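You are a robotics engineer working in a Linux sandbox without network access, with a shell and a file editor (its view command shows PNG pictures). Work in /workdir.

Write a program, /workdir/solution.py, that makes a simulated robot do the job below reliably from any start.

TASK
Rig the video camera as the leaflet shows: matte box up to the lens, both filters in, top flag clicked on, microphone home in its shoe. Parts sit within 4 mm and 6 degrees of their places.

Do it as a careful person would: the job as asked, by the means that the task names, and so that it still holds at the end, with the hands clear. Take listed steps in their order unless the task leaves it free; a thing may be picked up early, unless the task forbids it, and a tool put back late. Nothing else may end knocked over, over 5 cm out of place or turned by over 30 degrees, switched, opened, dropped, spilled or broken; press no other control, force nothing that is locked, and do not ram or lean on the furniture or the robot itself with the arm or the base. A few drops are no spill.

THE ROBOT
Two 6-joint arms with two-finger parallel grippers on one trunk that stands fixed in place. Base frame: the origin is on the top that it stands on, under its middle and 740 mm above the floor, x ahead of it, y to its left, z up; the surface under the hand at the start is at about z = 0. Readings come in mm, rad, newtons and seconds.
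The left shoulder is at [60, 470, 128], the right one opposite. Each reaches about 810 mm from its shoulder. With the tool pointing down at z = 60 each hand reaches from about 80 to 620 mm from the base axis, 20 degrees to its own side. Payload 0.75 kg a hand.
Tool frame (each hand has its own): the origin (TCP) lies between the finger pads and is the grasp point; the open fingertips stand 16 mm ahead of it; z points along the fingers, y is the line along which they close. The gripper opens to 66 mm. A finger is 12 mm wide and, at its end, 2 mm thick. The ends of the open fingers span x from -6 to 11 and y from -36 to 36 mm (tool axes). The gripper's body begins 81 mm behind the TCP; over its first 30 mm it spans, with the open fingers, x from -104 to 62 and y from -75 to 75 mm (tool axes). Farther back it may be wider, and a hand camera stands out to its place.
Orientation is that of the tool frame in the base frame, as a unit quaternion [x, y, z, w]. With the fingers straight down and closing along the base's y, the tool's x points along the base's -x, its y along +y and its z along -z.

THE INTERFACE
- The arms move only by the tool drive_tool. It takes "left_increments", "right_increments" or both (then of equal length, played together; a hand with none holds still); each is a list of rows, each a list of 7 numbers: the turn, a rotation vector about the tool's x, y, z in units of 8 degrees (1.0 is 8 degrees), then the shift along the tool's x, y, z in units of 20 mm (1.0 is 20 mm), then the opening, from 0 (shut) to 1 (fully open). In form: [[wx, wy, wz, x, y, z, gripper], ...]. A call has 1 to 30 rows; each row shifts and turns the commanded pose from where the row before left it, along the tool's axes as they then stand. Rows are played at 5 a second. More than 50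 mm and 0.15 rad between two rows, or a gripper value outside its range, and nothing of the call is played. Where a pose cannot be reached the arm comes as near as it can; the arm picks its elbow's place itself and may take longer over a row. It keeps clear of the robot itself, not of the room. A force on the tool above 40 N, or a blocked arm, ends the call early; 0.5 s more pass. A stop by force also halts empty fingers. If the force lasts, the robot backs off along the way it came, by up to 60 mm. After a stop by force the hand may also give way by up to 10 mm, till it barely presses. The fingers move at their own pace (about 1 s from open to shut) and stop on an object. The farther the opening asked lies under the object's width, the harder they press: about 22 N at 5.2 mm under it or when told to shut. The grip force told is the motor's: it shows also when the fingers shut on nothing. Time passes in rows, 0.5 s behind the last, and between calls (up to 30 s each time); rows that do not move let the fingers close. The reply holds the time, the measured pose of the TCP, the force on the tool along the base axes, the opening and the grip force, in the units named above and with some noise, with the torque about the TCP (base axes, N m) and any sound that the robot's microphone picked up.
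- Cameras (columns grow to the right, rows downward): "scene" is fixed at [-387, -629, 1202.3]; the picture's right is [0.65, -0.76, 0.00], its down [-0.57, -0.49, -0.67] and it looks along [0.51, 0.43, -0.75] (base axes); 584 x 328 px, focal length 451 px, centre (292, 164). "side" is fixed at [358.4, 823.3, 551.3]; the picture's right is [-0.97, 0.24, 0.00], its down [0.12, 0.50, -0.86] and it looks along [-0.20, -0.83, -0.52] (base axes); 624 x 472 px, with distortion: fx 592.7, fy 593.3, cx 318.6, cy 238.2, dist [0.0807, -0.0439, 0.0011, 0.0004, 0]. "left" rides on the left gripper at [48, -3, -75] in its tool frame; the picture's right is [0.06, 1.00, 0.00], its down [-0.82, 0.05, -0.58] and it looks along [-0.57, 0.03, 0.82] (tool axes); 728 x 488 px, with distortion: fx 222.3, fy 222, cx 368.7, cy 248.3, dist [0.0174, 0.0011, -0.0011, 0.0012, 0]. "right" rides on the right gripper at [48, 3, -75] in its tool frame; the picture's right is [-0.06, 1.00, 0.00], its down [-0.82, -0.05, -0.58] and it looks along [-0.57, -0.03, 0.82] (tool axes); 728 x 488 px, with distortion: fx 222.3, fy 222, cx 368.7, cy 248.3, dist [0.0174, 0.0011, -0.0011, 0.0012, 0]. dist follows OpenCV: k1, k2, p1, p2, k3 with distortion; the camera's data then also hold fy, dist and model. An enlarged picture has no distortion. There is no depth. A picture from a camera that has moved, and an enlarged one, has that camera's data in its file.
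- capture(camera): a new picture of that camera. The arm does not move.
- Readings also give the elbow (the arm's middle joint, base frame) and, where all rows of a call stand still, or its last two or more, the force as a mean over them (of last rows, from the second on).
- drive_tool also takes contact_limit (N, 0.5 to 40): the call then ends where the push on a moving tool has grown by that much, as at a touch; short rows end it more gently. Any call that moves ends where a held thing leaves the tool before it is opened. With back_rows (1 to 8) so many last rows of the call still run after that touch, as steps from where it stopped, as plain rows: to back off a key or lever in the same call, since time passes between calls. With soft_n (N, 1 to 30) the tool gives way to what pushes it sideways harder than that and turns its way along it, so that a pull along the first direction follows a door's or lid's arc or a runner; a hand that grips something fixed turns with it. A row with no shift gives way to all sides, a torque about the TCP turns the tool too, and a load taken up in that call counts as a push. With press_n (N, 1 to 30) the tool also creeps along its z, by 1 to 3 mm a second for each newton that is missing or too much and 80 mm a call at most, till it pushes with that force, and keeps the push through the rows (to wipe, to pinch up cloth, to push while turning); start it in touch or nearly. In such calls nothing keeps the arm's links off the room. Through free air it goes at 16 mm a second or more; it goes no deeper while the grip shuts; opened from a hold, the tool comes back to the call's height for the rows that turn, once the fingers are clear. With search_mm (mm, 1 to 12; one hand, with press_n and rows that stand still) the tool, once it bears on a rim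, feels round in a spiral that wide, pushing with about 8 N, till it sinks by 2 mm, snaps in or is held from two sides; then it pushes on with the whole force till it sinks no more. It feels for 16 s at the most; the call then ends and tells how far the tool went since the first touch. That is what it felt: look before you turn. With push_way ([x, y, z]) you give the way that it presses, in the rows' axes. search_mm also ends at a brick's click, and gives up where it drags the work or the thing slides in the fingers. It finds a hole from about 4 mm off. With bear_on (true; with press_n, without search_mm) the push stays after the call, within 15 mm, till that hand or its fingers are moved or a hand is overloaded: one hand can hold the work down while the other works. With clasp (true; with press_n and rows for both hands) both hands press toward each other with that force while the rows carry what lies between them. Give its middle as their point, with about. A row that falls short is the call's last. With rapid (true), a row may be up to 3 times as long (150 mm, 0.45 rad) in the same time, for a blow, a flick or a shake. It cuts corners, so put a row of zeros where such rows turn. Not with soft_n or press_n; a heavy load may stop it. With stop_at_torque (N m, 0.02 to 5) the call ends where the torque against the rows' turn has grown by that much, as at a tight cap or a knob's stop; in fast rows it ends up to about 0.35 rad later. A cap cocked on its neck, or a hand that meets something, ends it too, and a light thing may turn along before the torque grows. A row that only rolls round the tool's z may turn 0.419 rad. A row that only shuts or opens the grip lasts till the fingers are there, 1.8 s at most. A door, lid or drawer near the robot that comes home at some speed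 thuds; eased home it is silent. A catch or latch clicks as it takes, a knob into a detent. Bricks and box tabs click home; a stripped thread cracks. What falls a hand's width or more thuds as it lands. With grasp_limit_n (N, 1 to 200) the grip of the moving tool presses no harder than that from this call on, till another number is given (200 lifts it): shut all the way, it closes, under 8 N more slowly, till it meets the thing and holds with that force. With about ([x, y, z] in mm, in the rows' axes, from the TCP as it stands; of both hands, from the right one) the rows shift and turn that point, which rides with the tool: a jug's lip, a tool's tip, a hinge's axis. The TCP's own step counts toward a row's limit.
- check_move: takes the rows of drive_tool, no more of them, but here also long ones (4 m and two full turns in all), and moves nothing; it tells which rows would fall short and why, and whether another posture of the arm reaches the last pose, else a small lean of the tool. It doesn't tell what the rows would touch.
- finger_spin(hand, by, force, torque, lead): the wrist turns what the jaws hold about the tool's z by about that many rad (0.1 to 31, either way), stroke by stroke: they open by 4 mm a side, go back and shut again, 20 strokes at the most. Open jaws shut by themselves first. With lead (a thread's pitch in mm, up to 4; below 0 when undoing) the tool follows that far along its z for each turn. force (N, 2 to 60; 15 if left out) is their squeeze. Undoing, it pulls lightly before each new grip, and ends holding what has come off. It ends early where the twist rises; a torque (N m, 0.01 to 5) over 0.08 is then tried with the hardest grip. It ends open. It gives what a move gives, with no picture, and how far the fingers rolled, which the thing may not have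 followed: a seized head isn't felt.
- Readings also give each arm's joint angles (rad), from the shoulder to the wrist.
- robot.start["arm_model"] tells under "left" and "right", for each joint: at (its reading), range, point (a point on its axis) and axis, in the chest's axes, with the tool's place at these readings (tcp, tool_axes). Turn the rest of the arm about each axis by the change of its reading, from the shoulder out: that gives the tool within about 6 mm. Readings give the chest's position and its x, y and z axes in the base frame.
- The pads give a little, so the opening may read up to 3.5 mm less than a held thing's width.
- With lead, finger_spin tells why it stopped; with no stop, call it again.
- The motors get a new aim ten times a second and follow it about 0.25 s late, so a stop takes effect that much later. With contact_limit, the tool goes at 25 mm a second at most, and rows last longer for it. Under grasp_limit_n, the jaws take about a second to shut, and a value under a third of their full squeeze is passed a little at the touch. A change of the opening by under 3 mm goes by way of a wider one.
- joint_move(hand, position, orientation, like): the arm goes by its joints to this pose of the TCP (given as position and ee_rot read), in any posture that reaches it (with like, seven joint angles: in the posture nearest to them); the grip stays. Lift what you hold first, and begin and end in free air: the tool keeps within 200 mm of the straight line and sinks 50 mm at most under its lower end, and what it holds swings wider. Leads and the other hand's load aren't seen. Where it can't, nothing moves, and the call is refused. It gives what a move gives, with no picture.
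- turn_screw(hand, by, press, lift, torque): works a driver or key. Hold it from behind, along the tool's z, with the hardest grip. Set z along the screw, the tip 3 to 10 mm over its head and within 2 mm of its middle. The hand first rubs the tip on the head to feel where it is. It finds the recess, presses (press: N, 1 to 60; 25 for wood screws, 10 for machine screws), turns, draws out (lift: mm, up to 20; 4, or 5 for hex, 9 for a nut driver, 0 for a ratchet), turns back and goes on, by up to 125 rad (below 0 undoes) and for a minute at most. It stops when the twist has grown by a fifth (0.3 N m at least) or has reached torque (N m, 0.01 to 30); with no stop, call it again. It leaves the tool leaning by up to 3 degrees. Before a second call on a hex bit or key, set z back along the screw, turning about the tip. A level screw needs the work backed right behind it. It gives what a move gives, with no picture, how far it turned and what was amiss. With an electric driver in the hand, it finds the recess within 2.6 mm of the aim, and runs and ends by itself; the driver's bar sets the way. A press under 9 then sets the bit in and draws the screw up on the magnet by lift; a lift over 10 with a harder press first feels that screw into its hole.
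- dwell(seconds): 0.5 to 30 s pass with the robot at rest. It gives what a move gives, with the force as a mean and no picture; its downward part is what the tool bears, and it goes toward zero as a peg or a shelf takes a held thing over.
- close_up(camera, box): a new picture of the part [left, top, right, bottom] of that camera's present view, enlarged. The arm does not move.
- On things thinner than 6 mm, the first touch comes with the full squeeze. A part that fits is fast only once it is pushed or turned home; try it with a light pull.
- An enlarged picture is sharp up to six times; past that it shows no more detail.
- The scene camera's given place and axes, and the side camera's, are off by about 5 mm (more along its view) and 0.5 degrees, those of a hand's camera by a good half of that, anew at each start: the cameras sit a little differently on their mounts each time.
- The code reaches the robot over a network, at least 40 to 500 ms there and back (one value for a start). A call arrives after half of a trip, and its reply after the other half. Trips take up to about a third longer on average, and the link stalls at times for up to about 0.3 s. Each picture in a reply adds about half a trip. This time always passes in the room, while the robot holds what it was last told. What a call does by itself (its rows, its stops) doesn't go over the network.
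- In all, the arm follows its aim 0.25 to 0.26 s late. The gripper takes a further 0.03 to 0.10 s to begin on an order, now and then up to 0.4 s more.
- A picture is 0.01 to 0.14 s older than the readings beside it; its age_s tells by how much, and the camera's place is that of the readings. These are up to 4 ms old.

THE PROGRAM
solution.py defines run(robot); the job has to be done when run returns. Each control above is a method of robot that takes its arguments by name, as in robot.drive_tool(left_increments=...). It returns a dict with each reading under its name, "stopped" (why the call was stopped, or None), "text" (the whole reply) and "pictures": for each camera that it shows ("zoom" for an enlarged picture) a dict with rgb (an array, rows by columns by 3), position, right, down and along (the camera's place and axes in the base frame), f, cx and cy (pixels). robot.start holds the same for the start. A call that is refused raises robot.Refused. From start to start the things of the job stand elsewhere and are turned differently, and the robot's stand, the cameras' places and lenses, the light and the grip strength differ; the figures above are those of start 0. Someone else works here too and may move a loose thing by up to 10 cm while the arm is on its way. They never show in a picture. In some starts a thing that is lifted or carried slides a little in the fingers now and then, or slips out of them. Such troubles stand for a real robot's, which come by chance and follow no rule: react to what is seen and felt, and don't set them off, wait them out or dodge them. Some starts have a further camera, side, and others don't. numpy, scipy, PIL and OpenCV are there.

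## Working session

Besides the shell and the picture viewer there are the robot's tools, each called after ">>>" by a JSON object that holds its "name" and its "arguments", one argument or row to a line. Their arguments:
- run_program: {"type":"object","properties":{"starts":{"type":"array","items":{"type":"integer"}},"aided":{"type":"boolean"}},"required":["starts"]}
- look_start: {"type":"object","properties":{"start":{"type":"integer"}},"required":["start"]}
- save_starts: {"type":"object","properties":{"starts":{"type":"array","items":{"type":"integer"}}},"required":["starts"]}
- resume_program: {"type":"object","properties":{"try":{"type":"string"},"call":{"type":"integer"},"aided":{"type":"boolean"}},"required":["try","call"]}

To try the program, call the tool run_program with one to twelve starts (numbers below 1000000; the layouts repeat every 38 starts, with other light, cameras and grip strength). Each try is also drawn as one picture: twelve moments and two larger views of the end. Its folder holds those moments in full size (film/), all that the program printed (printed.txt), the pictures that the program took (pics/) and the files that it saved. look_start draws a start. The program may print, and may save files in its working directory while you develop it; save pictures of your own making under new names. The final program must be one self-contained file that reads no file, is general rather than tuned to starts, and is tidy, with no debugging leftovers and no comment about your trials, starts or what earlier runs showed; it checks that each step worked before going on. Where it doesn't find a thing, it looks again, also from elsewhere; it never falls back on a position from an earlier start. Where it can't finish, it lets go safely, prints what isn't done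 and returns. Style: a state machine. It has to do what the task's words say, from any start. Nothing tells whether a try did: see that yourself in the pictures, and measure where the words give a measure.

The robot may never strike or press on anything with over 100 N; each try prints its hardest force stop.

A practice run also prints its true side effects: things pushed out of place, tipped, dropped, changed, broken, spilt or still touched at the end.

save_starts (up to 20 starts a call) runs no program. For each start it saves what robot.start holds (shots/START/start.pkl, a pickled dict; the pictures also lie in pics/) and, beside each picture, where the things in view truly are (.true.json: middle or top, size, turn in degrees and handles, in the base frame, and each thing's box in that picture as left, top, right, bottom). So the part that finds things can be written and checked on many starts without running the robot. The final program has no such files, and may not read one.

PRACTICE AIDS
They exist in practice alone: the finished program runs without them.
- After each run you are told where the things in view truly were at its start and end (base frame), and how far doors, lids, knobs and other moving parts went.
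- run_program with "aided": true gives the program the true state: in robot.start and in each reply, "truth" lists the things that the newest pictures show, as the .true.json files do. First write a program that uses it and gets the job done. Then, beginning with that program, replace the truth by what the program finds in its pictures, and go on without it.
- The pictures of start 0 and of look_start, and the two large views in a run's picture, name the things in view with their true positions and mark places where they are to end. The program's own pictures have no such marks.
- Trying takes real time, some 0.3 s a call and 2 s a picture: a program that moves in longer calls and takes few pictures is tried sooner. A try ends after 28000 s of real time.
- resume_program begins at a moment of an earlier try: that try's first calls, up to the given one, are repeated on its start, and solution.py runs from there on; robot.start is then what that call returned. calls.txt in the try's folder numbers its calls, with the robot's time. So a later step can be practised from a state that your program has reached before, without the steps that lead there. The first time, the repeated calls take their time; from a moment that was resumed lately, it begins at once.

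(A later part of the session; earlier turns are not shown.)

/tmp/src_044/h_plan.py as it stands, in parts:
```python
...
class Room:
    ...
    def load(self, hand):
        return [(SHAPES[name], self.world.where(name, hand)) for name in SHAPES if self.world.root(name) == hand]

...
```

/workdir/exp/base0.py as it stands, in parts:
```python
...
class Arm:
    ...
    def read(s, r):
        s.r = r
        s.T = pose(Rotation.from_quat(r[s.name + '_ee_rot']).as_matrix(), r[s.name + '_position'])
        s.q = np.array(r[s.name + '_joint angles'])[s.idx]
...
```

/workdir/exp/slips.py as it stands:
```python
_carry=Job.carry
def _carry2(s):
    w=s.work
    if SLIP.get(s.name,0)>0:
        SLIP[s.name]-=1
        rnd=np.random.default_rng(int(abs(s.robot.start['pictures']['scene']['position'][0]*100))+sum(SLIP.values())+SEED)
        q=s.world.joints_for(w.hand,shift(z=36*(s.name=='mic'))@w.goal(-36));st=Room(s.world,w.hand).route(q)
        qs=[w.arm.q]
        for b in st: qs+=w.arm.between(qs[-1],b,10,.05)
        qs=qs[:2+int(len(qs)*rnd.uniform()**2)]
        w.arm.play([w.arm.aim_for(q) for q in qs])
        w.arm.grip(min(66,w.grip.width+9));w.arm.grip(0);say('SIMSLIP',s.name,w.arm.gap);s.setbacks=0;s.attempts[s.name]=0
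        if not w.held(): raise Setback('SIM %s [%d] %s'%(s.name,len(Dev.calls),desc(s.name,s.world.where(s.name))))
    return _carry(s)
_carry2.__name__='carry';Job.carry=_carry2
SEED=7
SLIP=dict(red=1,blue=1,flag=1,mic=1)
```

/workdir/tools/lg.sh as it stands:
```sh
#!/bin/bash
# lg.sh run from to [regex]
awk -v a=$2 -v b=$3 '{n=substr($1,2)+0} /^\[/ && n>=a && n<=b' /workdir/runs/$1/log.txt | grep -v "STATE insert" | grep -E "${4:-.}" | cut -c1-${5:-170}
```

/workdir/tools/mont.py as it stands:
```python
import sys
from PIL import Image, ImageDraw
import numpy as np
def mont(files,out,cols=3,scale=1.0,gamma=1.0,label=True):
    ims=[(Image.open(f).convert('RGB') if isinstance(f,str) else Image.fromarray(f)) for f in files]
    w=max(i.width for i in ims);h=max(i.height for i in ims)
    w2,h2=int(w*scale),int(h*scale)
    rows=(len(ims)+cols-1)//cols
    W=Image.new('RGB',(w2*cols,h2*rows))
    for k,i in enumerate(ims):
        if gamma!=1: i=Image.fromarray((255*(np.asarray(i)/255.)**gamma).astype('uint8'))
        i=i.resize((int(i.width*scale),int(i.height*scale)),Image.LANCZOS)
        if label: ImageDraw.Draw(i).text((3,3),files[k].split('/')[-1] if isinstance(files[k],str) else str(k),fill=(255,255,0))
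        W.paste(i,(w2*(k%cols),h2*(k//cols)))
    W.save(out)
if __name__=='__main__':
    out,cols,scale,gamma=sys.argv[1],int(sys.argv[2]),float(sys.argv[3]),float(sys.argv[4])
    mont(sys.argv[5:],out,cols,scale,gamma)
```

```bash
cd /workdir && tools/lg.sh 047_start179 196 240 "." 150 | cut -c1-130 | head -70; python3 - <<'EOF'
exec(open('tools/dev.py').read())
S0,calls,fits=pickle.load(open('runs/047_start179/log.pkl','rb'))
for k in range(196,232):
    n,a,r=calls[k-1]
    if n in('drive_tool','joint_move'):
        h='left' if 'left' in str(list(a.items())[0])[:30] else 'right'
        print(k,n[:5],h,np.array(r[h+'_position']),np.array(r[h+'_wrist_force']),r[h+'_finger_gap'],Rotation.from_quat(r[h+'_ee_rot']).as_matrix()[:,2])
EOF
```

```text
[196 319s]   fit right box q0.75 n422 s1 (0.5 0.2 0.6 | -0.1 0.1 -0.1) 
[196 319s]   fit right red q0.86 n447 s9 (0.4 -0.1 -2.4 | -0.1 -0.5 -0.1) 
[196 319s]  err d9.9 (0.0 0.2 71.1 | 2.9 -0.9 -0.1) box (-0.8 -0.3 0.6 | 0.1 0.2 0.2) grip (0.1 -0.6 -1.8 | -1.2 -6.0 0.0) b0 lag2
[196 319s] SETBACK red d9.9
[196 319s] STATE recover red left gap 24.80 (0.1 -0.6 -1.8 | -1.2 -6.0 0.0)
[197 319s]   fit left red q0.77 n170 s0 (-0.1 0.1 0.6 | -0.1 -0.1 -0.1) 
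[199 322s]   fit left red q0.88 n149 s2 (1.9 0.2 -0.1 | 0.2 -2.2 -0.1) 
[199 322s]   fit left box q0.67 n326 s3 (0.4 0.0 -1.4 | -0.2 -0.1 -0.4) 
[199 322s]   fit left rig q0.68 n224 s0 (-0.5 0.1 -0.3 | -0.1 0.1 0.0) 
[200 322s]   fit right box q0.81 n451 s2 (0.1 0.1 0.8 | -0.0 0.1 0.3) 
[200 322s]   fit right red q0.86 n445 s2 (0.1 -0.2 1.1 | -0.2 -0.2 0.3) 
[200 322s]  err d2.5 (-0.3 -0.4 78.5 | 3.1 -2.2 0.0) box (0.0 -0.3 0.6 | 0.0 0.0 -0.1) grip (0.1 -0.4 -1.3 | -1.0 -8.3 -0.1) b0 la
[202 326s]   fit left red q0.82 n99 s4 (1.7 -0.1 0.3 | 0.6 -2.3 0.7) 
[202 326s]   fit left box q0.64 n408 s1 (-0.9 0.2 -0.7 | 0.2 0.4 0.4) 
[202 326s]   fit left box q0.64 n408 s0 (-0.9 0.3 -0.7 | 0.3 0.4 0.5) WIDE
[202 326s]   fit left rig q0.74 n249 s0 (0.0 -0.2 -0.3 | -0.2 0.0 -0.0) 
[203 326s]   fit right box q0.76 n570 s1 (0.4 -0.0 0.3 | -0.1 -0.2 -0.1) 
[203 326s]   fit right red q0.87 n329 s3 (-0.7 -0.1 -0.8 | -0.5 0.3 -0.0) 
[203 326s]   fit right rig q0.82 n40 s1 (-0.4 -0.1 0.3 | 0.1 -0.2 0.1) 
[203 326s]  err d-7.4 (-1.6 0.4 88.4 | 3.1 -2.6 0.4) box (-0.1 -0.3 0.4 | 0.1 0.2 0.1) grip (0.6 -1.0 -1.5 | -1.6 -10.6 0.3) b0 la
[204 333s] STATE lift red left gap 24.80 (0.6 -1.0 -1.5 | -1.6 -10.6 0.3)
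[207 341s]   fit left red q0.97 n70 s1 (2.4 1.8 0.5 | 1.6 -3.2 0.2) 
[209 347s]   fit left red q0.56 n234 s2 (2.2 -4.5 -1.8 | -3.3 -2.3 1.5) 
[209 347s]   fit left red q0.60 n145 s2 (3.9 -6.6 -1.8 | -6.6 -2.7 4.2) WIDE
[211 353s]   fit left red q0.53 n90 s9 (-3.4 3.1 -1.8 | -0.5 0.2 10.9) 
[211 353s]   fit left red q0.83 n203 s10 (13.3 11.2 4.5 | 9.1 -5.9 9.9) WIDE
[213 359s]   fit left red q0.79 n220 s18 (-5.2 -3.9 -2.3 | -3.8 2.3 -10.1) 
[213 359s] STATE set_down red left gap 24.80 (-1.6 -0.6 -8.6 | -5.7 -19.1 -0.7)
[215 363s] REPLY stopped in row 8 (left hand): the held thing left the tool; the commanded pose is now the measured one ['heard: t
[215 363s] SETBACK the left arm was stopped on its way (stopped in row 8 (left hand): the held thing left the tool; the commanded 
[215 363s] STATE recover red left gap 0.00 (-1.6 -0.6 -8.6 | -5.7 -19.1 -0.7)
[222 380s]   fit right rig q0.42 n197 s17 (-1.5 -6.2 -2.3 | -0.4 -0.5 2.6) 
[222 380s]   fit right rig q0.75 n231 s5 (6.2 -9.1 -0.7 | 0.1 -0.5 7.0) WIDE
[222 380s]   fit right box q0.84 n238 s73 (7.6 2.4 -1.6 | -0.3 -0.6 6.8) 
[222 380s]   fit right box q0.85 n238 s4 (7.2 2.5 -1.9 | -0.4 -0.6 7.3) WIDE
[222 380s]   fit right flag q0.91 n136 s0 (-0.1 -0.2 -0.5 | 0.1 0.2 -0.2) 
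[222 380s] HUNCH right eye red [ 185. -104.   24.]
[226 388s]   fit right flag q0.94 n152 s2 (-1.9 1.0 -0.3 | 0.4 -0.2 0.0) 
[226 388s] HUNCH right eye red [  48. -104.    4.] 0.85,0.61,1.00,n409:? 0.78,0.63,1.00,n408:? 0.78,0.63,1.00,n408:? 0.83,0.82,0.9
[230 405s]   fit right flag q0.96 n233 s2 (-0.9 0.6 -0.5 | 0.5 0.4 0.1) 
[230 405s] HUNCH right eye red [  48. -102.    3.] 0.91,0.93,1.00,n401:? 0.91,0.93,1.00,n400:? 0.91,0.94,1.00,n401:? 0.91,0.93,1.0
[231 419s] STATE survey red
[233 422s]   fit left rig q0.72 n573 s2 (5.1 -9.2 0.1 | -0.2 -0.3 4.1) 
[236 427s]   fit right rig q0.75 n526 s3 (-2.0 -1.8 -2.1 | -0.0 -0.2 -0.0) 
[238 430s]   fit left rig q0.91 n174 s5 (1.3 -1.7 1.0 | 0.5 -0.9 -0.0) 
[238 430s]   fit left stand q0.95 n87 s1 (-1.3 -2.0 -0.6 | -0.0 -0.1 -0.3) 
[238 430s]   fit left mic q0.96 n15 s1 (1.2 0.1 -0.6 | -0.0 -0.1 0.1) 
[238 430s]   fit left red q0.96 n91 s1 (0.9 0.3 0.8 | 0.2 0.4 -0.1) 
[238 430s]   fit left blue q0.90 n12 s0 (0.3 0.0 -0.1 | -0.3 0.2 0.0) 
[239 430s]   fit right rig q0.00 n55 s0 (-0.0 0.0 0.0 | 0.0 0.0 0.0) 
[239 430s]   fit right flag q0.95 n156 s3 (0.6 -3.7 0.2 | -0.0 0.0 0.2) 
[239 430s]   fit right red q0.90 n284 s1 (0.0 -0.3 0.4 | 0.2 -0.1 0.1) 
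[239 430s] STATE choose red
[239 430s] STATE plan box
[240 430s] PLAN [240] +Z0(318,-123,96) ? r56 lean0 >fit
[240 430s] STATE approach box
198 drive left [290.2 -83.5 269.2] [-2.5  5.2 -4. ] 24.8 [ 0.04 -0.56 -0.83]
201 drive left [290.7 -82.3 279.5] [-8.6 14.8 -9.2] 24.8 [ 0.04 -0.54 -0.84]
204 drive right [ 248.7 -401.8  292.6] [ 0.   0.1 -5. ] 65.9 [-0.01 -0.   -1.  ]
205 drive left [283.7 -69.7 260.9] [  4.9 -10.8   7.2] 24.8 [-0.03 -0.4  -0.91]
206 drive left [283.1 -68.1 261. ] [-3.4  5.7  1.2] 24.8 [-0.03 -0.4  -0.92]
208 drive left [268.6 -53.6 247.7] [-1.7 -1.3 16.8] 28.1 [-0.1  -0.3  -0.95]
210 drive left [263.2 -32.4 243.4] [-5.3 13.2 13.8] 28.5 [-0.14 -0.2  -0.97]
212 drive left [257.3 -10.1 216.4] [-1.8  8.2  4.4] 24.8 [-0.22 -0.04 -0.97]
214 joint left [256.6  -9.  215.1] [  7.9 -16.1   7.5] 24.8 [-0.22 -0.04 -0.97]
215 drive left [165.3 -89.2 172.5] [-3.4 12.8 -3. ] 0.0 [-0.16 -0.29 -0.94]
216 drive left [167.1 -89.6 173.4] [ 1.9 -5.1  2.2] 35.9 [-0.16 -0.29 -0.94]
217 drive left [172.9 -83.7 216. ] [  2.6 -10.    4.7] 35.9 [-0.16 -0.29 -0.94]
218 joint left [172.9 -83.4 216. ] [ 1.2 -4.8  0.4] 35.9 [-0.16 -0.29 -0.95]
219 drive left [249.9 399.7 299.2] [ 3.9 -4.1  5.8] 65.9 [ 0. -0. -1.]
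220 drive right [ 189.6 -119.5  162.4] [0.7 1.3 4. ] 65.9 [ 0.05 -0.07 -1.  ]
224 drive right [  34.1 -102.4  136.8] [1.9 8.9 1.4] 65.9 [-0.07  0.   -1.  ]
227 drive right [  68.7 -157.   198.2] [ 1.5 -7.1 -3.9] 65.9 [ 0.11  0.   -0.99]
228 drive right [  63.9 -107.   138. ] [ 1.7 -7.6 -2.2] 65.9 [ 0.1   0.   -0.99]
231 drive right [ 249.3 -400.2  294. ] [ 1.2  1.  -1.8] 65.9 [-0.01 -0.01 -1.  ]
```

```bash
cd /workdir && grep -n "def joints_for" -A14 src/f_world.py; grep -n "def hand_frames" -A14 src/f_world.py; grep -n "inverse(" src/*.py; diff -r /tmp/src_044 src | head -80
```

```text
198:    def joints_for(self, hand, T):
199-        """The joint readings at which the hand truly has the pose T."""
200-        q = self.arms[hand].inverse(shift(*-self.value[hand][15:]) @ T)
201-        return q - self.joint_errors(q - self.value[hand][:6]) @ self.value[hand]
202-
203-    def locate(self, name):
204-        """A frame's pose, and how it moves, in its own axes, with the filter's state."""
205-        if name is None:
206-            return np.eye(4), np.zeros((6, len(self.P)))
207-        if name in self.arms:
208-            q = self.arms[name].q
209-            T, axes, points = self.hand_frames(name, q)
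210-            own = np.r_[np.cross(points, axes).T, axes.T] @ self.joint_errors(q)
211-            own[:3, 15:] = np.eye(3)
212-            J = np.zeros((6, len(self.P)))
193:    def hand_frames(self, hand, q):
194-        T, axes, points = self.arms[hand].frames(q + self.joint_errors(q) @ self.value[hand])
195-        footing = self.value[hand][15:]
196-        return shift(*footing) @ T, axes, points + footing
197-
198-    def joints_for(self, hand, T):
199-        """The joint readings at which the hand truly has the pose T."""
200-        q = self.arms[hand].inverse(shift(*-self.value[hand][15:]) @ T)
201-        return q - self.joint_errors(q - self.value[hand][:6]) @ self.value[hand]
202-
203-    def locate(self, name):
204-        """A frame's pose, and how it moves, in its own axes, with the filter's state."""
205-        if name is None:
206-            return np.eye(4), np.zeros((6, len(self.P)))
207-        if name in self.arms:
src/e_arm.py:53:    def inverse(self, T):
src/e_arm.py:74:        self.reading, self.q = reading, self.inverse(reading)
src/f_world.py:200:        q = self.arms[hand].inverse(shift(*-self.value[hand][15:]) @ T)
src/h_plan.py:55:        return np.clip(self.arm.inverse(shift(*(moved - wrist)) @ T), self.arm.low, self.arm.high)
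src/j_hands.py:79:        return arm.inverse(shift(*arm.shoulder) @ turn(inward * Z) @ ahead)
diff -r /tmp/src_044/e_arm.py src/e_arm.py
31a32,35
>         self.unlearn()
> 
>     def unlearn(self):
>         """Starts afresh with what fine moves teach about each joint's sag and friction."""
diff -r /tmp/src_044/j_hands.py src/j_hands.py
26a27
>     Where a floor leads up to the opening, it is lined up with the shift `hover` off that floor.
29c30
<     def __init__(self, holds, ups, way, slide, nose, bite, lead=0 * X, cant=0 * X):
---
>     def __init__(self, holds, ups, way, slide, nose, bite, lead=0 * X, cant=0 * X, hover=0 * X):
33a35
>         self.hover = self.across @ hover
55c57
<          'mic': Part(MIC_GRIPS, [Z, unit([0, 7, 1]), unit([0, -7, 1])], X, 30, (17.9, 0, 1.7), 5)}
---
>          'mic': Part(MIC_GRIPS, [Z, unit([0, 7, 1]), unit([0, -7, 1])], X, 30, (17.9, 0, 1.7), 5, hover=2.5 * Z)}
diff -r /tmp/src_044/l_fit.py src/l_fit.py
11c11
<         self.hold_at_entry = None
---
>         self.hold_on_arrival = self.hold_at_entry = None
127,129c127,129
<         """Holds the part just short of its opening, and square to it."""
<         self.lag = np.zeros(6)
<         self.move(self.goal(-3.5, self.aside))
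---
>         """Holds the part in free air, just short of its opening and square to it."""
>         self.lag, aside = np.zeros(6), self.aside + self.part.hover
>         self.move(self.goal(-3.5, aside))
131c131
<         if self.depth() < 0:
---
>         if not self.engaged():
133c133
<             self.hands.trim(self.hand, self.goal(-3.5, self.aside), lead, spread6(0.4 + 1.5 * abs(self.part.way), 0.6))
---
>             self.hands.trim(self.hand, self.goal(-3.5, aside), lead, spread6(0.4 + 1.5 * abs(self.part.way), 0.6))
147c147
<             stride = 1.5
---
>             stride = 3 if 0 <= self.part.bite - before < 2 else 1.5
152a153,154
>         if not self.entered() and norm(rotvec(inv(self.hold_on_arrival) @ self.hold())) > 12 * DEG:
>             raise Setback(f'the {TITLES[self.name]} has turned in the fingers')
diff -r /tmp/src_044/m_job.py src/m_job.py
228a229
>         work.hold_on_arrival = work.hold()
293a295,296
>         for arm in self.arms.values():
>             arm.unlearn()
297a301
>             self.hands.visit(Room(self.world, OTHER[work.hand]), [self.hands.lookout(OTHER[work.hand])])
```

```bash
cd /workdir && tools/lg.sh 047_start209 528 556 "." 200 | head -40; tools/lg.sh 047_start162 170 200 "err|STATE|SETB|REPLY" 170 | head -20;  python3 - <<'EOF'
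exec(open('tools/dev.py').read())
for run,a,b in(('047_start209',536,548),('047_start162',176,198)):
  S0,calls,fits=pickle.load(open(f'runs/{run}/log.pkl','rb'))
  for k in range(a,b):
    n,a,r=calls[k-1]
    if n in('drive_tool','joint_move'):
        h='left' if 'left' in str(list(a.items())[0])[:30] else 'right'
        print(k,n[:5],h,np.array(r[h+'_position']),np.array(r[h+'_wrist_force']),r[h+'_finger_gap'],Rotation.from_quat(r[h+'_ee_rot']).as_matrix()[:,2])
EOF
```

```text
[529 1137s]   fit right blue q0.90 n64 s2 (0.1 -3.1 -0.1 | 0.2 0.8 0.2) 
[529 1137s]   fit right box q0.74 n335 s1 (-0.3 0.9 0.5 | 0.1 0.3 -0.2) 
[529 1137s]   fit right rig q0.93 n171 s2 (-0.5 -0.0 -0.7 | 0.0 -0.2 0.1) 
[530 1137s]   fit left box q0.89 n407 s0 (-0.1 -0.0 -0.0 | 0.0 0.0 0.2) 
[530 1137s]   fit left blue q0.93 n68 s1 (-0.0 -0.3 0.4 | -0.3 -0.1 0.7) 
[530 1137s]   fit left rig q0.62 n203 s0 (-0.1 0.1 0.1 | -0.0 0.2 -0.1) 
[530 1137s]   fit left rig q0.64 n210 s2 (-0.6 -3.4 0.9 | -5.9 0.6 -0.0) WIDE
[530 1137s]  err d80.5 (-0.0 0.7 0.5 | 0.2 -0.1 -0.0) box (0.4 0.0 0.1 | 0.0 0.2 -0.2) grip  b0 lag3.9
[530 1137s] STATE check_box blue
[533 1153s]   fit right rig q0.79 n358 s1 (0.8 -0.9 -0.2 | 0.2 -0.1 0.2) 
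[533 1153s]   fit right box q0.76 n357 s1 (0.3 -0.3 0.2 | -0.4 -0.1 -0.1) 
[534 1153s]   fit right rig q0.76 n411 s1 (-0.1 -0.1 -0.1 | -0.3 0.1 0.1) 
[534 1153s]   fit right box q0.85 n477 s1 (0.1 -0.1 0.5 | 0.1 -0.0 0.0) 
[534 1153s]  box (0.6 -0.0 0.2 | -0.1 -0.0 -0.2)
[534 1153s] STATE choose blue
[534 1153s] STATE plan flag
[537 1161s] PLAN [537] +Z0(333,-462,8) ? r42 lean0 >fit
[537 1161s] STATE approach flag
[539 1166s]   fit right flag q0.87 n322 s5 (2.9 1.8 -0.2 | 0.0 -0.8 0.2) 
[541 1170s]   fit right flag q0.85 n322 s2 (1.2 0.5 0.2 | 0.1 -0.5 0.1) 
[542 1173s] REPLY stopped in row 11 (right hand): the force on the tool passed its limit at 40 N (the readings are from after the stop); the commanded pose is now the measured one ['stops so far: 1, t
[542 1173s] STATE relocate flag
[543 1176s] REPLY None ['stops so far: 1, the hardest at 40 N']
[545 1179s] REPLY None ['stops so far: 1, the hardest at 40 N']
[546 1179s]   fit right flag q0.87 n335 s75 (0.9 -11.3 -0.0 | 0.1 -0.5 0.2) 
[546 1179s]   fit right flag q0.88 n335 s4 (0.9 -11.3 -0.1 | 0.4 -0.8 0.2) WIDE
[546 1179s] STATE choose flag
[546 1179s] STATE plan flag
[547 1184s] REPLY None ['stops so far: 1, the hardest at 40 N']
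[548 1184s] PLAN [548] +Z0(344,-462,8) ? r42 lean0 >fit
[548 1184s] STATE approach flag
[549 1188s] REPLY None ['stops so far: 1, the hardest at 40 N']
[550 1188s]   fit right flag q0.75 n329 s1 (2.0 0.1 0.1 | -0.0 -0.2 -0.0) 
[551 1192s] REPLY None ['stops so far: 1, the hardest at 40 N']
[552 1192s]   fit right flag q0.78 n262 s0 (0.7 0.2 -0.1 | -0.0 -0.0 -0.1) 
[553 1196s] REPLY None ['stops so far: 1, the hardest at 40 N']
[554 1196s]   fit right flag q0.77 n243 s0 (0.1 0.0 -0.1 | -0.0 -0.0 -0.1) 
[555 1199s] REPLY None ['stops so far: 1, the hardest at 40 N']
[556 1201s] REPLY None ['stops so far: 1, the hardest at 40 N']
[556 1201s]  trim (0.2 2.2 1.0 | -0.3 -0.2 -0.5) 2 (0.2 0.2 -0.1 | -0.0 -0.2 -0.3)
[175 351s]  err d6.4 (0.9 0.8 74.6 | 3.0 -2.4 -0.2) box (-0.7 0.0 0.1 | -0.1 1.5 0.7) grip (-1.8 0.0 -3.6 | 0.5 1.0 -0.1) b0 lag2.4
[175 351s] SETBACK red d6.4
[175 351s] STATE recover red left gap 25.00 (-1.8 0.0 -3.6 | 0.5 1.0 -0.1)
[179 357s]  err d-4.4 (-1.4 0.0 85.4 | 3.3 0.8 -0.2) box (-0.3 -0.1 0.3 | -0.0 0.2 0.6) grip (-1.8 0.1 -3.4 | 0.5 1.1 -0.1) b0 lag2.4
[180 363s] STATE lift red left gap 25.00 (-1.8 0.1 -3.4 | 0.5 1.1 -0.1)
[184 380s] SETBACK the red filter is no longer in the hand
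[184 380s] STATE recover red left gap 31.00 (-1.7 0.6 -2.7 | 3.1 3.3 -1.0)
[186 387s] REPLY None ['heard: thud']
[200 448s] STATE survey red
536 drive right [ 244.8 -396.6  296.4] [4.7 0.4 4.9] 58.0 [-0.  0. -1.]
538 drive right [ 333.6 -486.5   80.5] [0.8 0.8 3.5] 58.0 [ 0.01  0.   -1.  ]
540 drive right [ 328.  -486.3   38.6] [-2.5  0.8 -2.2] 58.0 [-0.    0.01 -1.  ]
542 drive right [ 333.4 -487.1   31. ] [-0.2  1.4 -1.2] 56.8 [ 0.04  0.01 -1.  ]
543 drive right [ 332.5 -486.6   70. ] [ 2.7 -0.5 -0.3] 58.0 [ 0.04  0.01 -1.  ]
544 joint right [ 332.4 -486.6   70. ] [6.1 1.4 0. ] 58.0 [ 0.04  0.01 -1.  ]
545 drive right [ 293.6 -485.7  155.1] [-0.2 -0.5 -5.5] 58.0 [ 0.02  0.   -1.  ]
547 drive right [ 248.1 -405.1  292.7] [ 0.2  0.3 -5.3] 58.0 [-0.01 -0.01 -1.  ]
177 drive left [ 241.4 -141.3  276.1] [-6.3 16.9 -9.3] 25.0 [ 0.04 -0.65 -0.76]
180 drive right [ 249.1 -398.6  299.6] [5.2 3.6 3.8] 66.0 [ 0.    0.01 -1.  ]
181 drive left [ 238.3 -135.3  258.1] [ 1.5 -6.4 12.8] 25.0 [ 0.01 -0.56 -0.83]
182 drive left [ 235.7 -129.3  257.7] [  3.1 -11.2  12.7] 25.2 [ 0.   -0.54 -0.84]
184 drive left [ 210.9 -120.9  241.4] [-2.2 -5.2 17.1] 31.0 [-0.06 -0.45 -0.89]
185 drive left [ 207.5 -121.8  243. ] [ 3.3 -9.8  4.1] 36.0 [-0.06 -0.45 -0.89]
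186 drive left [202.  -92.9 213.4] [-0.4  0.8 -2.1] 36.0 [-0.11 -0.28 -0.95]
187 joint left [201.7 -92.6 215.1] [-3.1  9.9 -6.1] 36.0 [-0.12 -0.28 -0.95]
188 drive left [249.6 399.3 298.8] [ 4.9 -2.7  4.1] 66.0 [ 0.01 -0.   -1.  ]
189 drive right [ 164.6 -108.6  200.3] [1.3 0.5 3. ] 66.0 [ 0.65  0.03 -0.76]
193 drive right [128.8 -64.6 141.1] [ -2.3 -13.4  -1.8] 66.0 [ 0.22 -0.57 -0.79]
196 drive right [ 247.9 -401.3  299.6] [4.8 2.7 5.8] 66.0 [ 0. -0. -1.]
197 drive left [124.4  18.1 146.1] [-0.9 10.8 -2.6] 66.0 [ 0.03  0.09 -1.  ]
```

```bash
cd /workdir && grep -n -i "click\|SETBACK flag\|STATE release flag\|STATE grasp flag" runs/047_start176/log.txt | cut -c1-110 | head -40; grep -i "click\|SETBACK flag\|STATE release flag\|STATE grasp flag" runs/047_start164/log.txt | cut -c1-110 | head; grep -n "flag_fast" src/*.py
```

```text
609:[500 1046s] STATE grasp flag
654:[529 1098s] SETBACK flag d6.2
657:[530 1098s] STATE release flag right gap 41.30 (1.1 0.1 0.6 | -0.1 -0.4 -0.1)
687:[554 1156s] STATE grasp flag
747:[587 1210s] STATE release flag right gap 41.30 (0.2 0.2 1.0 | -0.0 -1.2 0.1)
770:[608 1259s] STATE grasp flag
823:[641 1311s] STATE release flag right gap 41.30 (-1.2 0.4 -0.1 | 0.5 -1.5 0.0)
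846:[658 1352s] STATE grasp flag
900:[691 1402s] STATE release flag right gap 41.30 (-0.2 0.3 0.3 | 0.2 -1.1 -0.2)
923:[708 1442s] STATE grasp flag
976:[741 1492s] STATE release flag right gap 41.30 (1.3 0.4 -0.3 | 0.2 -0.8 -0.0)
999:[761 1543s] STATE grasp flag
1052:[794 1591s] STATE release flag right gap 41.30 (0.7 0.3 -0.1 | 0.0 -0.4 -0.0)
1075:[814 1643s] STATE grasp flag
1128:[847 1690s] STATE release flag right gap 41.30 (-1.1 0.3 0.6 | 0.3 -0.8 -0.1)
1151:[865 1734s] STATE grasp flag
1204:[898 1785s] STATE release flag right gap 41.30 (-0.8 0.3 0.6 | -0.0 -0.7 -0.2)
1227:[916 1830s] STATE grasp flag
1280:[949 1880s] STATE release flag right gap 41.30 (-1.0 0.3 -1.2 | 0.0 -0.7 0.1)
1303:[972 1939s] STATE grasp flag
1334:[989 1964s] STATE release flag right gap 41.30 (-1.5 0.4 -0.1 | 0.3 -0.6 -0.3)
[353 591s] STATE grasp flag
[379 638s] SETBACK flag d3.9
[380 638s] STATE release flag right gap 41.20 (1.6 0.2 -0.5 | -0.2 -0.3 -0.4)
[400 688s] STATE grasp flag
[412 705s] STATE release flag right gap 41.20 (0.8 0.2 0.1 | 0.1 0.2 -0.1)
[431 752s] STATE grasp flag
[440 764s] STATE release flag right gap 41.20 (0.2 0.4 0.1 | 0.3 -0.3 -0.0)
src/m_job.py:14:        self.flag_fast = self.reviewed = False
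src/m_job.py:33:        miss, fast = self.hands.miss(name), name != 'flag' or self.flag_fast
src/m_job.py:248:            waiting = self.name == 'flag' and not self.flag_fast
src/m_job.py:250:            self.flag_fast |= self.name == 'flag' and work.arm.clicked
src/m_job.py:251:            if work.shortfall() < 0.7 + 0.25 * attempt and (self.flag_fast or not waiting):
```

```bash
cd /workdir && python3 - <<'EOF'
import pickle,glob,re,numpy as np,collections
C=collections.Counter()
for d in sorted(glob.glob('runs/04[02347]_*')):
    S0,calls,fits=pickle.load(open(d+'/log.pkl','rb'))
    L=open(d+'/log.txt').read().split('\n')
    hs=[(k+1,re.search('heard: .*',r['text']).group(0)[7:]) for k,(n,a,r) in enumerate(calls) if 'heard' in r['text']]
    st=[int(l[1:].split()[0]) for l in L if 'STATE seat flag' in l]
    sn=[k for k,t in hs if 'snap' in t or 'click' in t]
    if '047' in d: print(d,hs,st)
    else: C[tuple(max(-1,(k-st[0]-1)//4) for k in sn)]+=1
print(C)
EOF
tools/lg.sh 047_start176 520 590 "err|heard" 140 | head -12; tools/lg.sh 047_start176 972 992 "err|heard" 140
```

```text
runs/047_start162 [(186, 'thud'), (529, 'snap')] [528]
runs/047_start164 [(408, 'snap')] [407, 436]
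runs/047_start168 [(394, 'snap')] [393]
runs/047_start176 [(532, 'snap'), (983, 'pop'), (986, 'snap')] [559, 613, 663, 713, 766, 819, 870, 921, 977]
runs/047_start179 [(215, 'thud'), (567, 'snap')] [566]
runs/047_start209 [(611, 'snap')] [610]
Counter({(0,): 44, (1,): 1, (-1,): 1, (0, 24): 1, (0, 38): 1})
[529 1098s]  err d6.2 (-0.2 0.0 2.0 | -0.4 -0.1 -0.1) box (0.5 -0.1 0.5 | -0.4 -0.4 0.4) grip (0.9 0.1 0.8 | -0.0 -0.0 0.0) b0 lag2.4
[532 1108s] REPLY None ['heard: snap']
[535 1108s]  err d8.3 (0.4 -0.1 -0.1 | 0.0 0.1 -0.2) box (1.8 -0.2 0.4 | -0.3 1.0 0.2) grip  b0 lag2.4
[559 1165s]  err d7.9 (-0.3 -0.1 0.3 | 0.8 -1.0 0.2) box (0.5 -1.7 0.1 | -0.9 1.2 -0.6) grip (-0.1 0.2 0.9 | 0.8 -0.4 0.4) b0 lag0.0
[563 1171s]  err d7.8 (-0.3 -0.0 0.3 | 0.4 -1.2 0.1) box (0.2 -1.8 0.1 | -0.5 0.8 -0.1) grip (-0.0 0.3 0.9 | 0.7 -0.4 0.3) b0 lag1.4
[567 1177s]  err d7.9 (-0.4 -0.0 0.3 | 0.1 -0.9 0.0) box (-0.7 -1.7 0.1 | -0.3 0.8 -0.1) grip (0.0 0.3 0.8 | 0.7 -0.5 0.2) b0 lag2.7
[571 1183s]  err d7.8 (-0.4 0.1 0.3 | -0.1 -0.9 0.0) box (-0.4 -1.6 0.1 | -0.2 0.7 0.1) grip (0.1 0.3 0.9 | 0.6 -0.7 0.1) b0 lag2.5
[575 1189s]  err d7.9 (-0.4 0.1 0.3 | -0.2 -0.9 -0.0) box (-0.3 -1.5 0.0 | -0.1 0.7 0.2) grip (0.1 0.3 0.9 | 0.6 -0.7 0.1) b0 lag3.1
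[579 1196s]  err d7.9 (-0.4 0.1 0.2 | -0.2 -0.7 0.0) box (-0.1 -1.4 0.0 | -0.1 0.5 0.2) grip (0.1 0.3 0.9 | 0.5 -0.7 0.1) b0 lag3.6
[583 1203s]  err d7.9 (-0.4 0.1 0.3 | -0.4 -0.7 0.0) box (-0.1 -1.3 0.0 | 0.0 0.6 0.2) grip (0.1 0.3 0.9 | 0.4 -1.0 0.1) b0 lag4.0
[587 1210s]  err d8.0 (-0.4 0.1 0.1 | -0.4 -0.4 -0.1) box (0.1 -1.2 0.1 | 0.1 0.3 0.2) grip (0.2 0.2 1.0 | -0.0 -1.2 0.1) b0 lag4.5
[977 1948s]  err d8.1 (-0.3 0.1 0.0 | -0.3 -0.7 0.1) box (0.3 -0.2 -0.0 | 0.3 0.7 0.1) grip (-1.5 0.4 -0.0 | 0.2 -0.6 -0.3) b0 lag0.0
[981 1953s]  err d7.8 (-0.4 0.1 0.3 | -0.4 -1.0 -0.0) box (-0.2 -0.2 -0.0 | 0.3 0.7 0.1) grip (-1.5 0.4 -0.1 | 0.2 -0.7 -0.3) b0 lag0.6
[983 1959s] REPLY None ['heard: pop']
[985 1959s]  err d8.0 (-0.8 0.5 0.1 | -0.2 -0.5 -0.1) box (0.0 -0.0 0.0 | 0.2 0.3 0.1) grip (-1.5 0.4 -0.1 | 0.2 -0.6 -0.4) b0 lag1.0
[986 1962s] REPLY None ['heard: snap']
[989 1964s]  err d7.9 (-0.3 0.0 0.3 | -0.1 -0.8 0.1) box (-0.3 -0.1 -0.0 | 0.2 0.6 0.0) grip (-1.5 0.4 -0.1 | 0.3 -0.6 -0.3) b0 lag0.9
```

```bash
cd /workdir && python3 - <<'EOF'
import pickle,glob,re,numpy as np,collections
C=collections.Counter()
for d in sorted(glob.glob('runs/0[2-4]*_*')):
    try: S0,calls,fits=pickle.load(open(d+'/log.pkl','rb'))
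    except: continue
    L=[l for l in open(d+'/log.txt').read().split('\n') if 'STATE' in l]
    def st(k):
        s=[l.split()[3:5] for l in L if int(l[1:].split()[0])<k];return ' '.join(s[-1]) if s else ''
    hs=[(k+1,re.search('heard: .*',r['text']).group(0)[7:],st(k+1),n) for k,(n,a,r) in enumerate(calls) if 'heard' in r['text']]
    for h in hs: C[h[1:]]+=1
    hs=[h for h in hs if h[1]!='thud']
    if len(hs)>1: print(d,hs)
for k,v in sorted(C.items()): print(k,v)
EOF
```

```text
runs/027_start109 [(294, 'snap', 'seat flag', 'drive_tool'), (389, 'pop', 'seat flag', 'drive_tool')]
runs/034_start1 [(447, 'snap', 'seat flag', 'drive_tool'), (707, 'thud, thud, thud', 'drag mic', 'drive_tool')]
runs/042_start189 [(257, 'snap', 'seat flag', 'drive_tool'), (352, 'pop', 'seat flag', 'drive_tool'), (355, 'snap', 'seat flag', 'drive_tool')]
runs/043_start195 [(344, 'snap', 'seat flag', 'drive_tool'), (494, 'pop', 'seat flag', 'drive_tool'), (497, 'snap', 'seat flag', 'drive_tool')]
runs/047_start176 [(532, 'snap', 'release flag', 'drive_tool'), (983, 'pop', 'seat flag', 'drive_tool'), (986, 'snap', 'seat flag', 'drive_tool')]
('pop', 'seat flag', 'drive_tool') 4
('snap', 'insert flag', 'drive_tool') 5
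('snap', 'release flag', 'drive_tool') 1
('snap', 'seat flag', 'drive_tool') 113
('thud', 'approach red', 'drive_tool') 1
('thud', 'insert mic', 'drive_tool') 1
('thud', 'lift blue', 'drive_tool') 7
('thud', 'lift flag', 'drive_tool') 8
('thud', 'lift mic', 'drive_tool') 5
('thud', 'lift red', 'drive_tool') 14
('thud', 'recover red', 'drive_tool') 1
('thud', 'retire mic', 'drive_tool') 1
('thud', 'set_down red', 'drive_tool') 2
('thud, thud', 'lift red', 'drive_tool') 1
('thud, thud, thud', 'drag mic', 'drive_tool') 1
```

```bash
cd /workdir; tools/lg.sh 027_start109 378 420 "err|heard|STATE| box \(" 150 | head -20; tools/lg.sh 042_start189 340 364 "err|heard|STATE| box \(" 150 | head -16; python3 - <<'EOF'
import pickle
S0,calls,fits=pickle.load(open('runs/042_start189/log.pkl','rb'))
print(calls[351][2]['text'][-200:]);print([k for k in calls[351][2]]);print(calls[351][2].get('heard'))
print(repr(S0['text'][-300:]))
EOF
grep -n "clicked\|Arm(" src/*.py tools/*.py exp/job.py exp/slips.py | cut -c1-160; head -20 src/a_geom.py
```

```text
[382 789s] STATE grasp flag
[384 790s] STATE observe flag right gap 41.30 (-1.3 0.1 -0.8 | 0.5 0.3 0.2)
[387 797s]  err d9.9 (2.9 -0.5 -1.7 | 2.2 0.3 0.5) box (-0.9 -2.1 0.3 | -2.1 -0.1 -0.2) grip (-1.2 0.1 -1.0 | 0.6 -0.1 0.4) b0 lag0.0
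[387 797s] STATE seat flag right gap 41.30 (-1.2 0.1 -1.0 | 0.6 -0.1 0.4)
[389 803s] REPLY None ['heard: pop']
[391 803s]  err d7.6 (2.5 0.2 0.6 | 1.3 0.6 -0.4) box (-2.0 -2.2 0.4 | -1.6 -0.3 0.2) grip (-1.1 0.1 -1.0 | 0.6 -0.5 0.2) b0 lag2.2
[391 803s] STATE release flag right gap 41.30 (-1.1 0.1 -1.0 | 0.6 -0.5 0.2)
[395 811s]  err d8.2 (-0.0 0.0 -0.0 | 0.4 1.1 0.0) box (-0.8 -2.3 0.3 | -1.1 -0.6 0.3) grip  b0 lag2.2
[395 811s] STATE check_box flag
[400 830s]  box (1.2 -1.5 -0.0 | -1.4 -0.0 0.2)
[400 830s] STATE choose flag
[400 830s] STATE review None
[405 846s] STATE choose None
[405 846s] STATE report None
[341 702s] STATE grasp flag
[343 704s] STATE observe flag right gap 41.20 (1.2 0.1 -1.1 | 0.2 -0.2 -0.1)
[346 710s]  err d7.9 (-0.4 -0.1 0.3 | 0.1 -0.8 0.9) box (1.5 -0.8 -0.2 | -0.3 0.5 -0.8) grip (1.4 0.3 -1.1 | 0.4 -0.2 0.3) b0 lag0.0
[346 710s] STATE seat flag right gap 41.20 (1.4 0.3 -1.1 | 0.4 -0.2 0.3)
[350 716s]  err d7.6 (-0.5 -0.0 0.5 | -0.0 -1.2 0.8) box (0.3 -0.7 -0.1 | -0.2 0.7 -0.6) grip (1.3 0.2 -1.1 | 0.4 -0.3 0.2) b0 lag1.0
[352 722s] REPLY None ['heard: pop']
[354 722s]  err d7.6 (-0.9 0.4 0.6 | -0.2 -1.0 -0.2) box (0.1 -0.6 -0.0 | -0.1 0.8 0.1) grip (1.3 0.2 -1.1 | 0.4 -0.2 0.1) b0 lag1.4
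[355 726s] REPLY None ['heard: snap']
[358 728s]  err d7.7 (-0.5 0.0 0.5 | -0.2 -1.2 -0.1) box (-0.0 -0.6 0.0 | -0.1 0.7 0.1) grip (1.3 0.2 -1.0 | 0.4 -0.1 0.2) b0 lag2.3
[358 728s] STATE release flag right gap 41.20 (1.3 0.2 -1.0 | 0.4 -0.1 0.2)
[362 736s]  err d7.6 (-0.6 0.1 0.5 | -0.3 -1.5 -0.1) box (0.0 -0.6 0.0 | -0.0 1.1 0.1) grip  b0 lag2.3
[362 736s] STATE check_box flag
w: [143.9, -353.9, 398.0]
right joints allow a turn about the tool's z of: [0.524, -5.411]
chest position: [0.1, -0.1, 127.8]
chest axes: [[1.0, 0.0, 0.0], [0.0, 1.0, 0.0], [0.0, 0.0, 1.0]]
heard: pop
['stopped', 'text', 't', 'left_position', 'left_ee_rot', 'left_wrist_force', 'left_wrist_torque', 'left_finger_gap', 'left_grip_force', 'left_joint angles', 'left_elbow', 'right_position', 'right_ee_rot', 'right_wrist_force', 'right_wrist_torque', 'right_finger_gap', 'right_grip_force', 'right_joint angles', 'right_elbow', "right joints allow a turn about the tool's z of", 'chest position', 'chest axes', 'heard', 'pictures']
pop
'4, -1.0]\nright_wrist_torque: [-0.02, -0.02, -0.04]\nright_finger_gap: 66.0\nright_grip_force: 0.0\nright_joint angles: [0.002, -0.333, 0.0, 1.588, -0.002, 1.902, -0.007]\nright_elbow: [18.1, -470.0, 431.1]\nchest position: [0.1, -0.1, 127.8]\nchest axes: [[1.0, 0.0, 0.0], [0.0, 1.0, 0.0], [0.0, 0.0, 1.0]]'
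src/a_geom.py:1:"""Rigs the video camera: matte box up to the lens, both filters in, top flag clicked on, microphone in its shoe.
src/e_arm.py:29:        self.clicked, self.verdicts = False, {}
src/e_arm.py:71:        self.clicked |= any(sound in reply['text'].lower() for sound in ('click', 'snap'))
src/m_job.py:8:        self.arms = {hand: Arm(robot, hand) for hand in OTHER}
src/m_job.py:171:        work.arm.clicked, self.fumbles = False, 0
src/m_job.py:245:        """Presses the part, harder each time, till it is seen at its stop and, if it is the flag, has clicked."""
src/m_job.py:250:            self.flag_fast |= self.name == 'flag' and work.arm.clicked
tools/bl.py:4:d='runs/'+sys.argv[1];S=pickle.load(open(d+'/log.pkl','rb'))[0];L,N=pickle.load(open(d+'/L.pkl','rb'));arm=Arm(NS(start=S),'left')
tools/dev.py:35:    r=NS(start=start(s));w=World({h:Arm(r,h) for h in OTHER});v=Vision(r,w)
tools/ident.py:9:    a=Arm(NS(start=pickle.load(open(f'shots/{st}/start.pkl','rb'))),'right')
tools/ident2.py:7:    a=Arm(NS(start=pickle.load(open(f'shots/{st}/start.pkl','rb'))),'right')
tools/jl.py:6:    arm=Arm(NS(start=S),h);aim=arm.reading;M=inv(arm.reading)@campose(S['pictures'][h]);out=[]
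"""Rigs the video camera: matte box up to the lens, both filters in, top flag clicked on, microphone in its shoe.

The arms' readings are too rough for these fits, so every thing is measured by matching a model of its edges to
the pictures, and one filter estimates the things, the cameras and the arms' errors together. One hand fits a part
in short steps while the other hand's camera watches. The state machine is the class Job, at the end:

    survey > choose > plan > approach > grasp > lift > carry > observe > insert > seat > release > check_box > choose
    choose > review > choose > report      when every part is in place
    approach > relocate > choose           when a part has been moved
    approach > drag > choose               when no hand gets round a part
    lift or carry > set_down > choose      when a part needs another grip
    any state > recover                    after a setback; after too many, give_up > retire > report

Lengths are in mm, angles in rad, and poses are 4 by 4 matrices.
"""

import collections
import contextlib
import functools
import itertools
```

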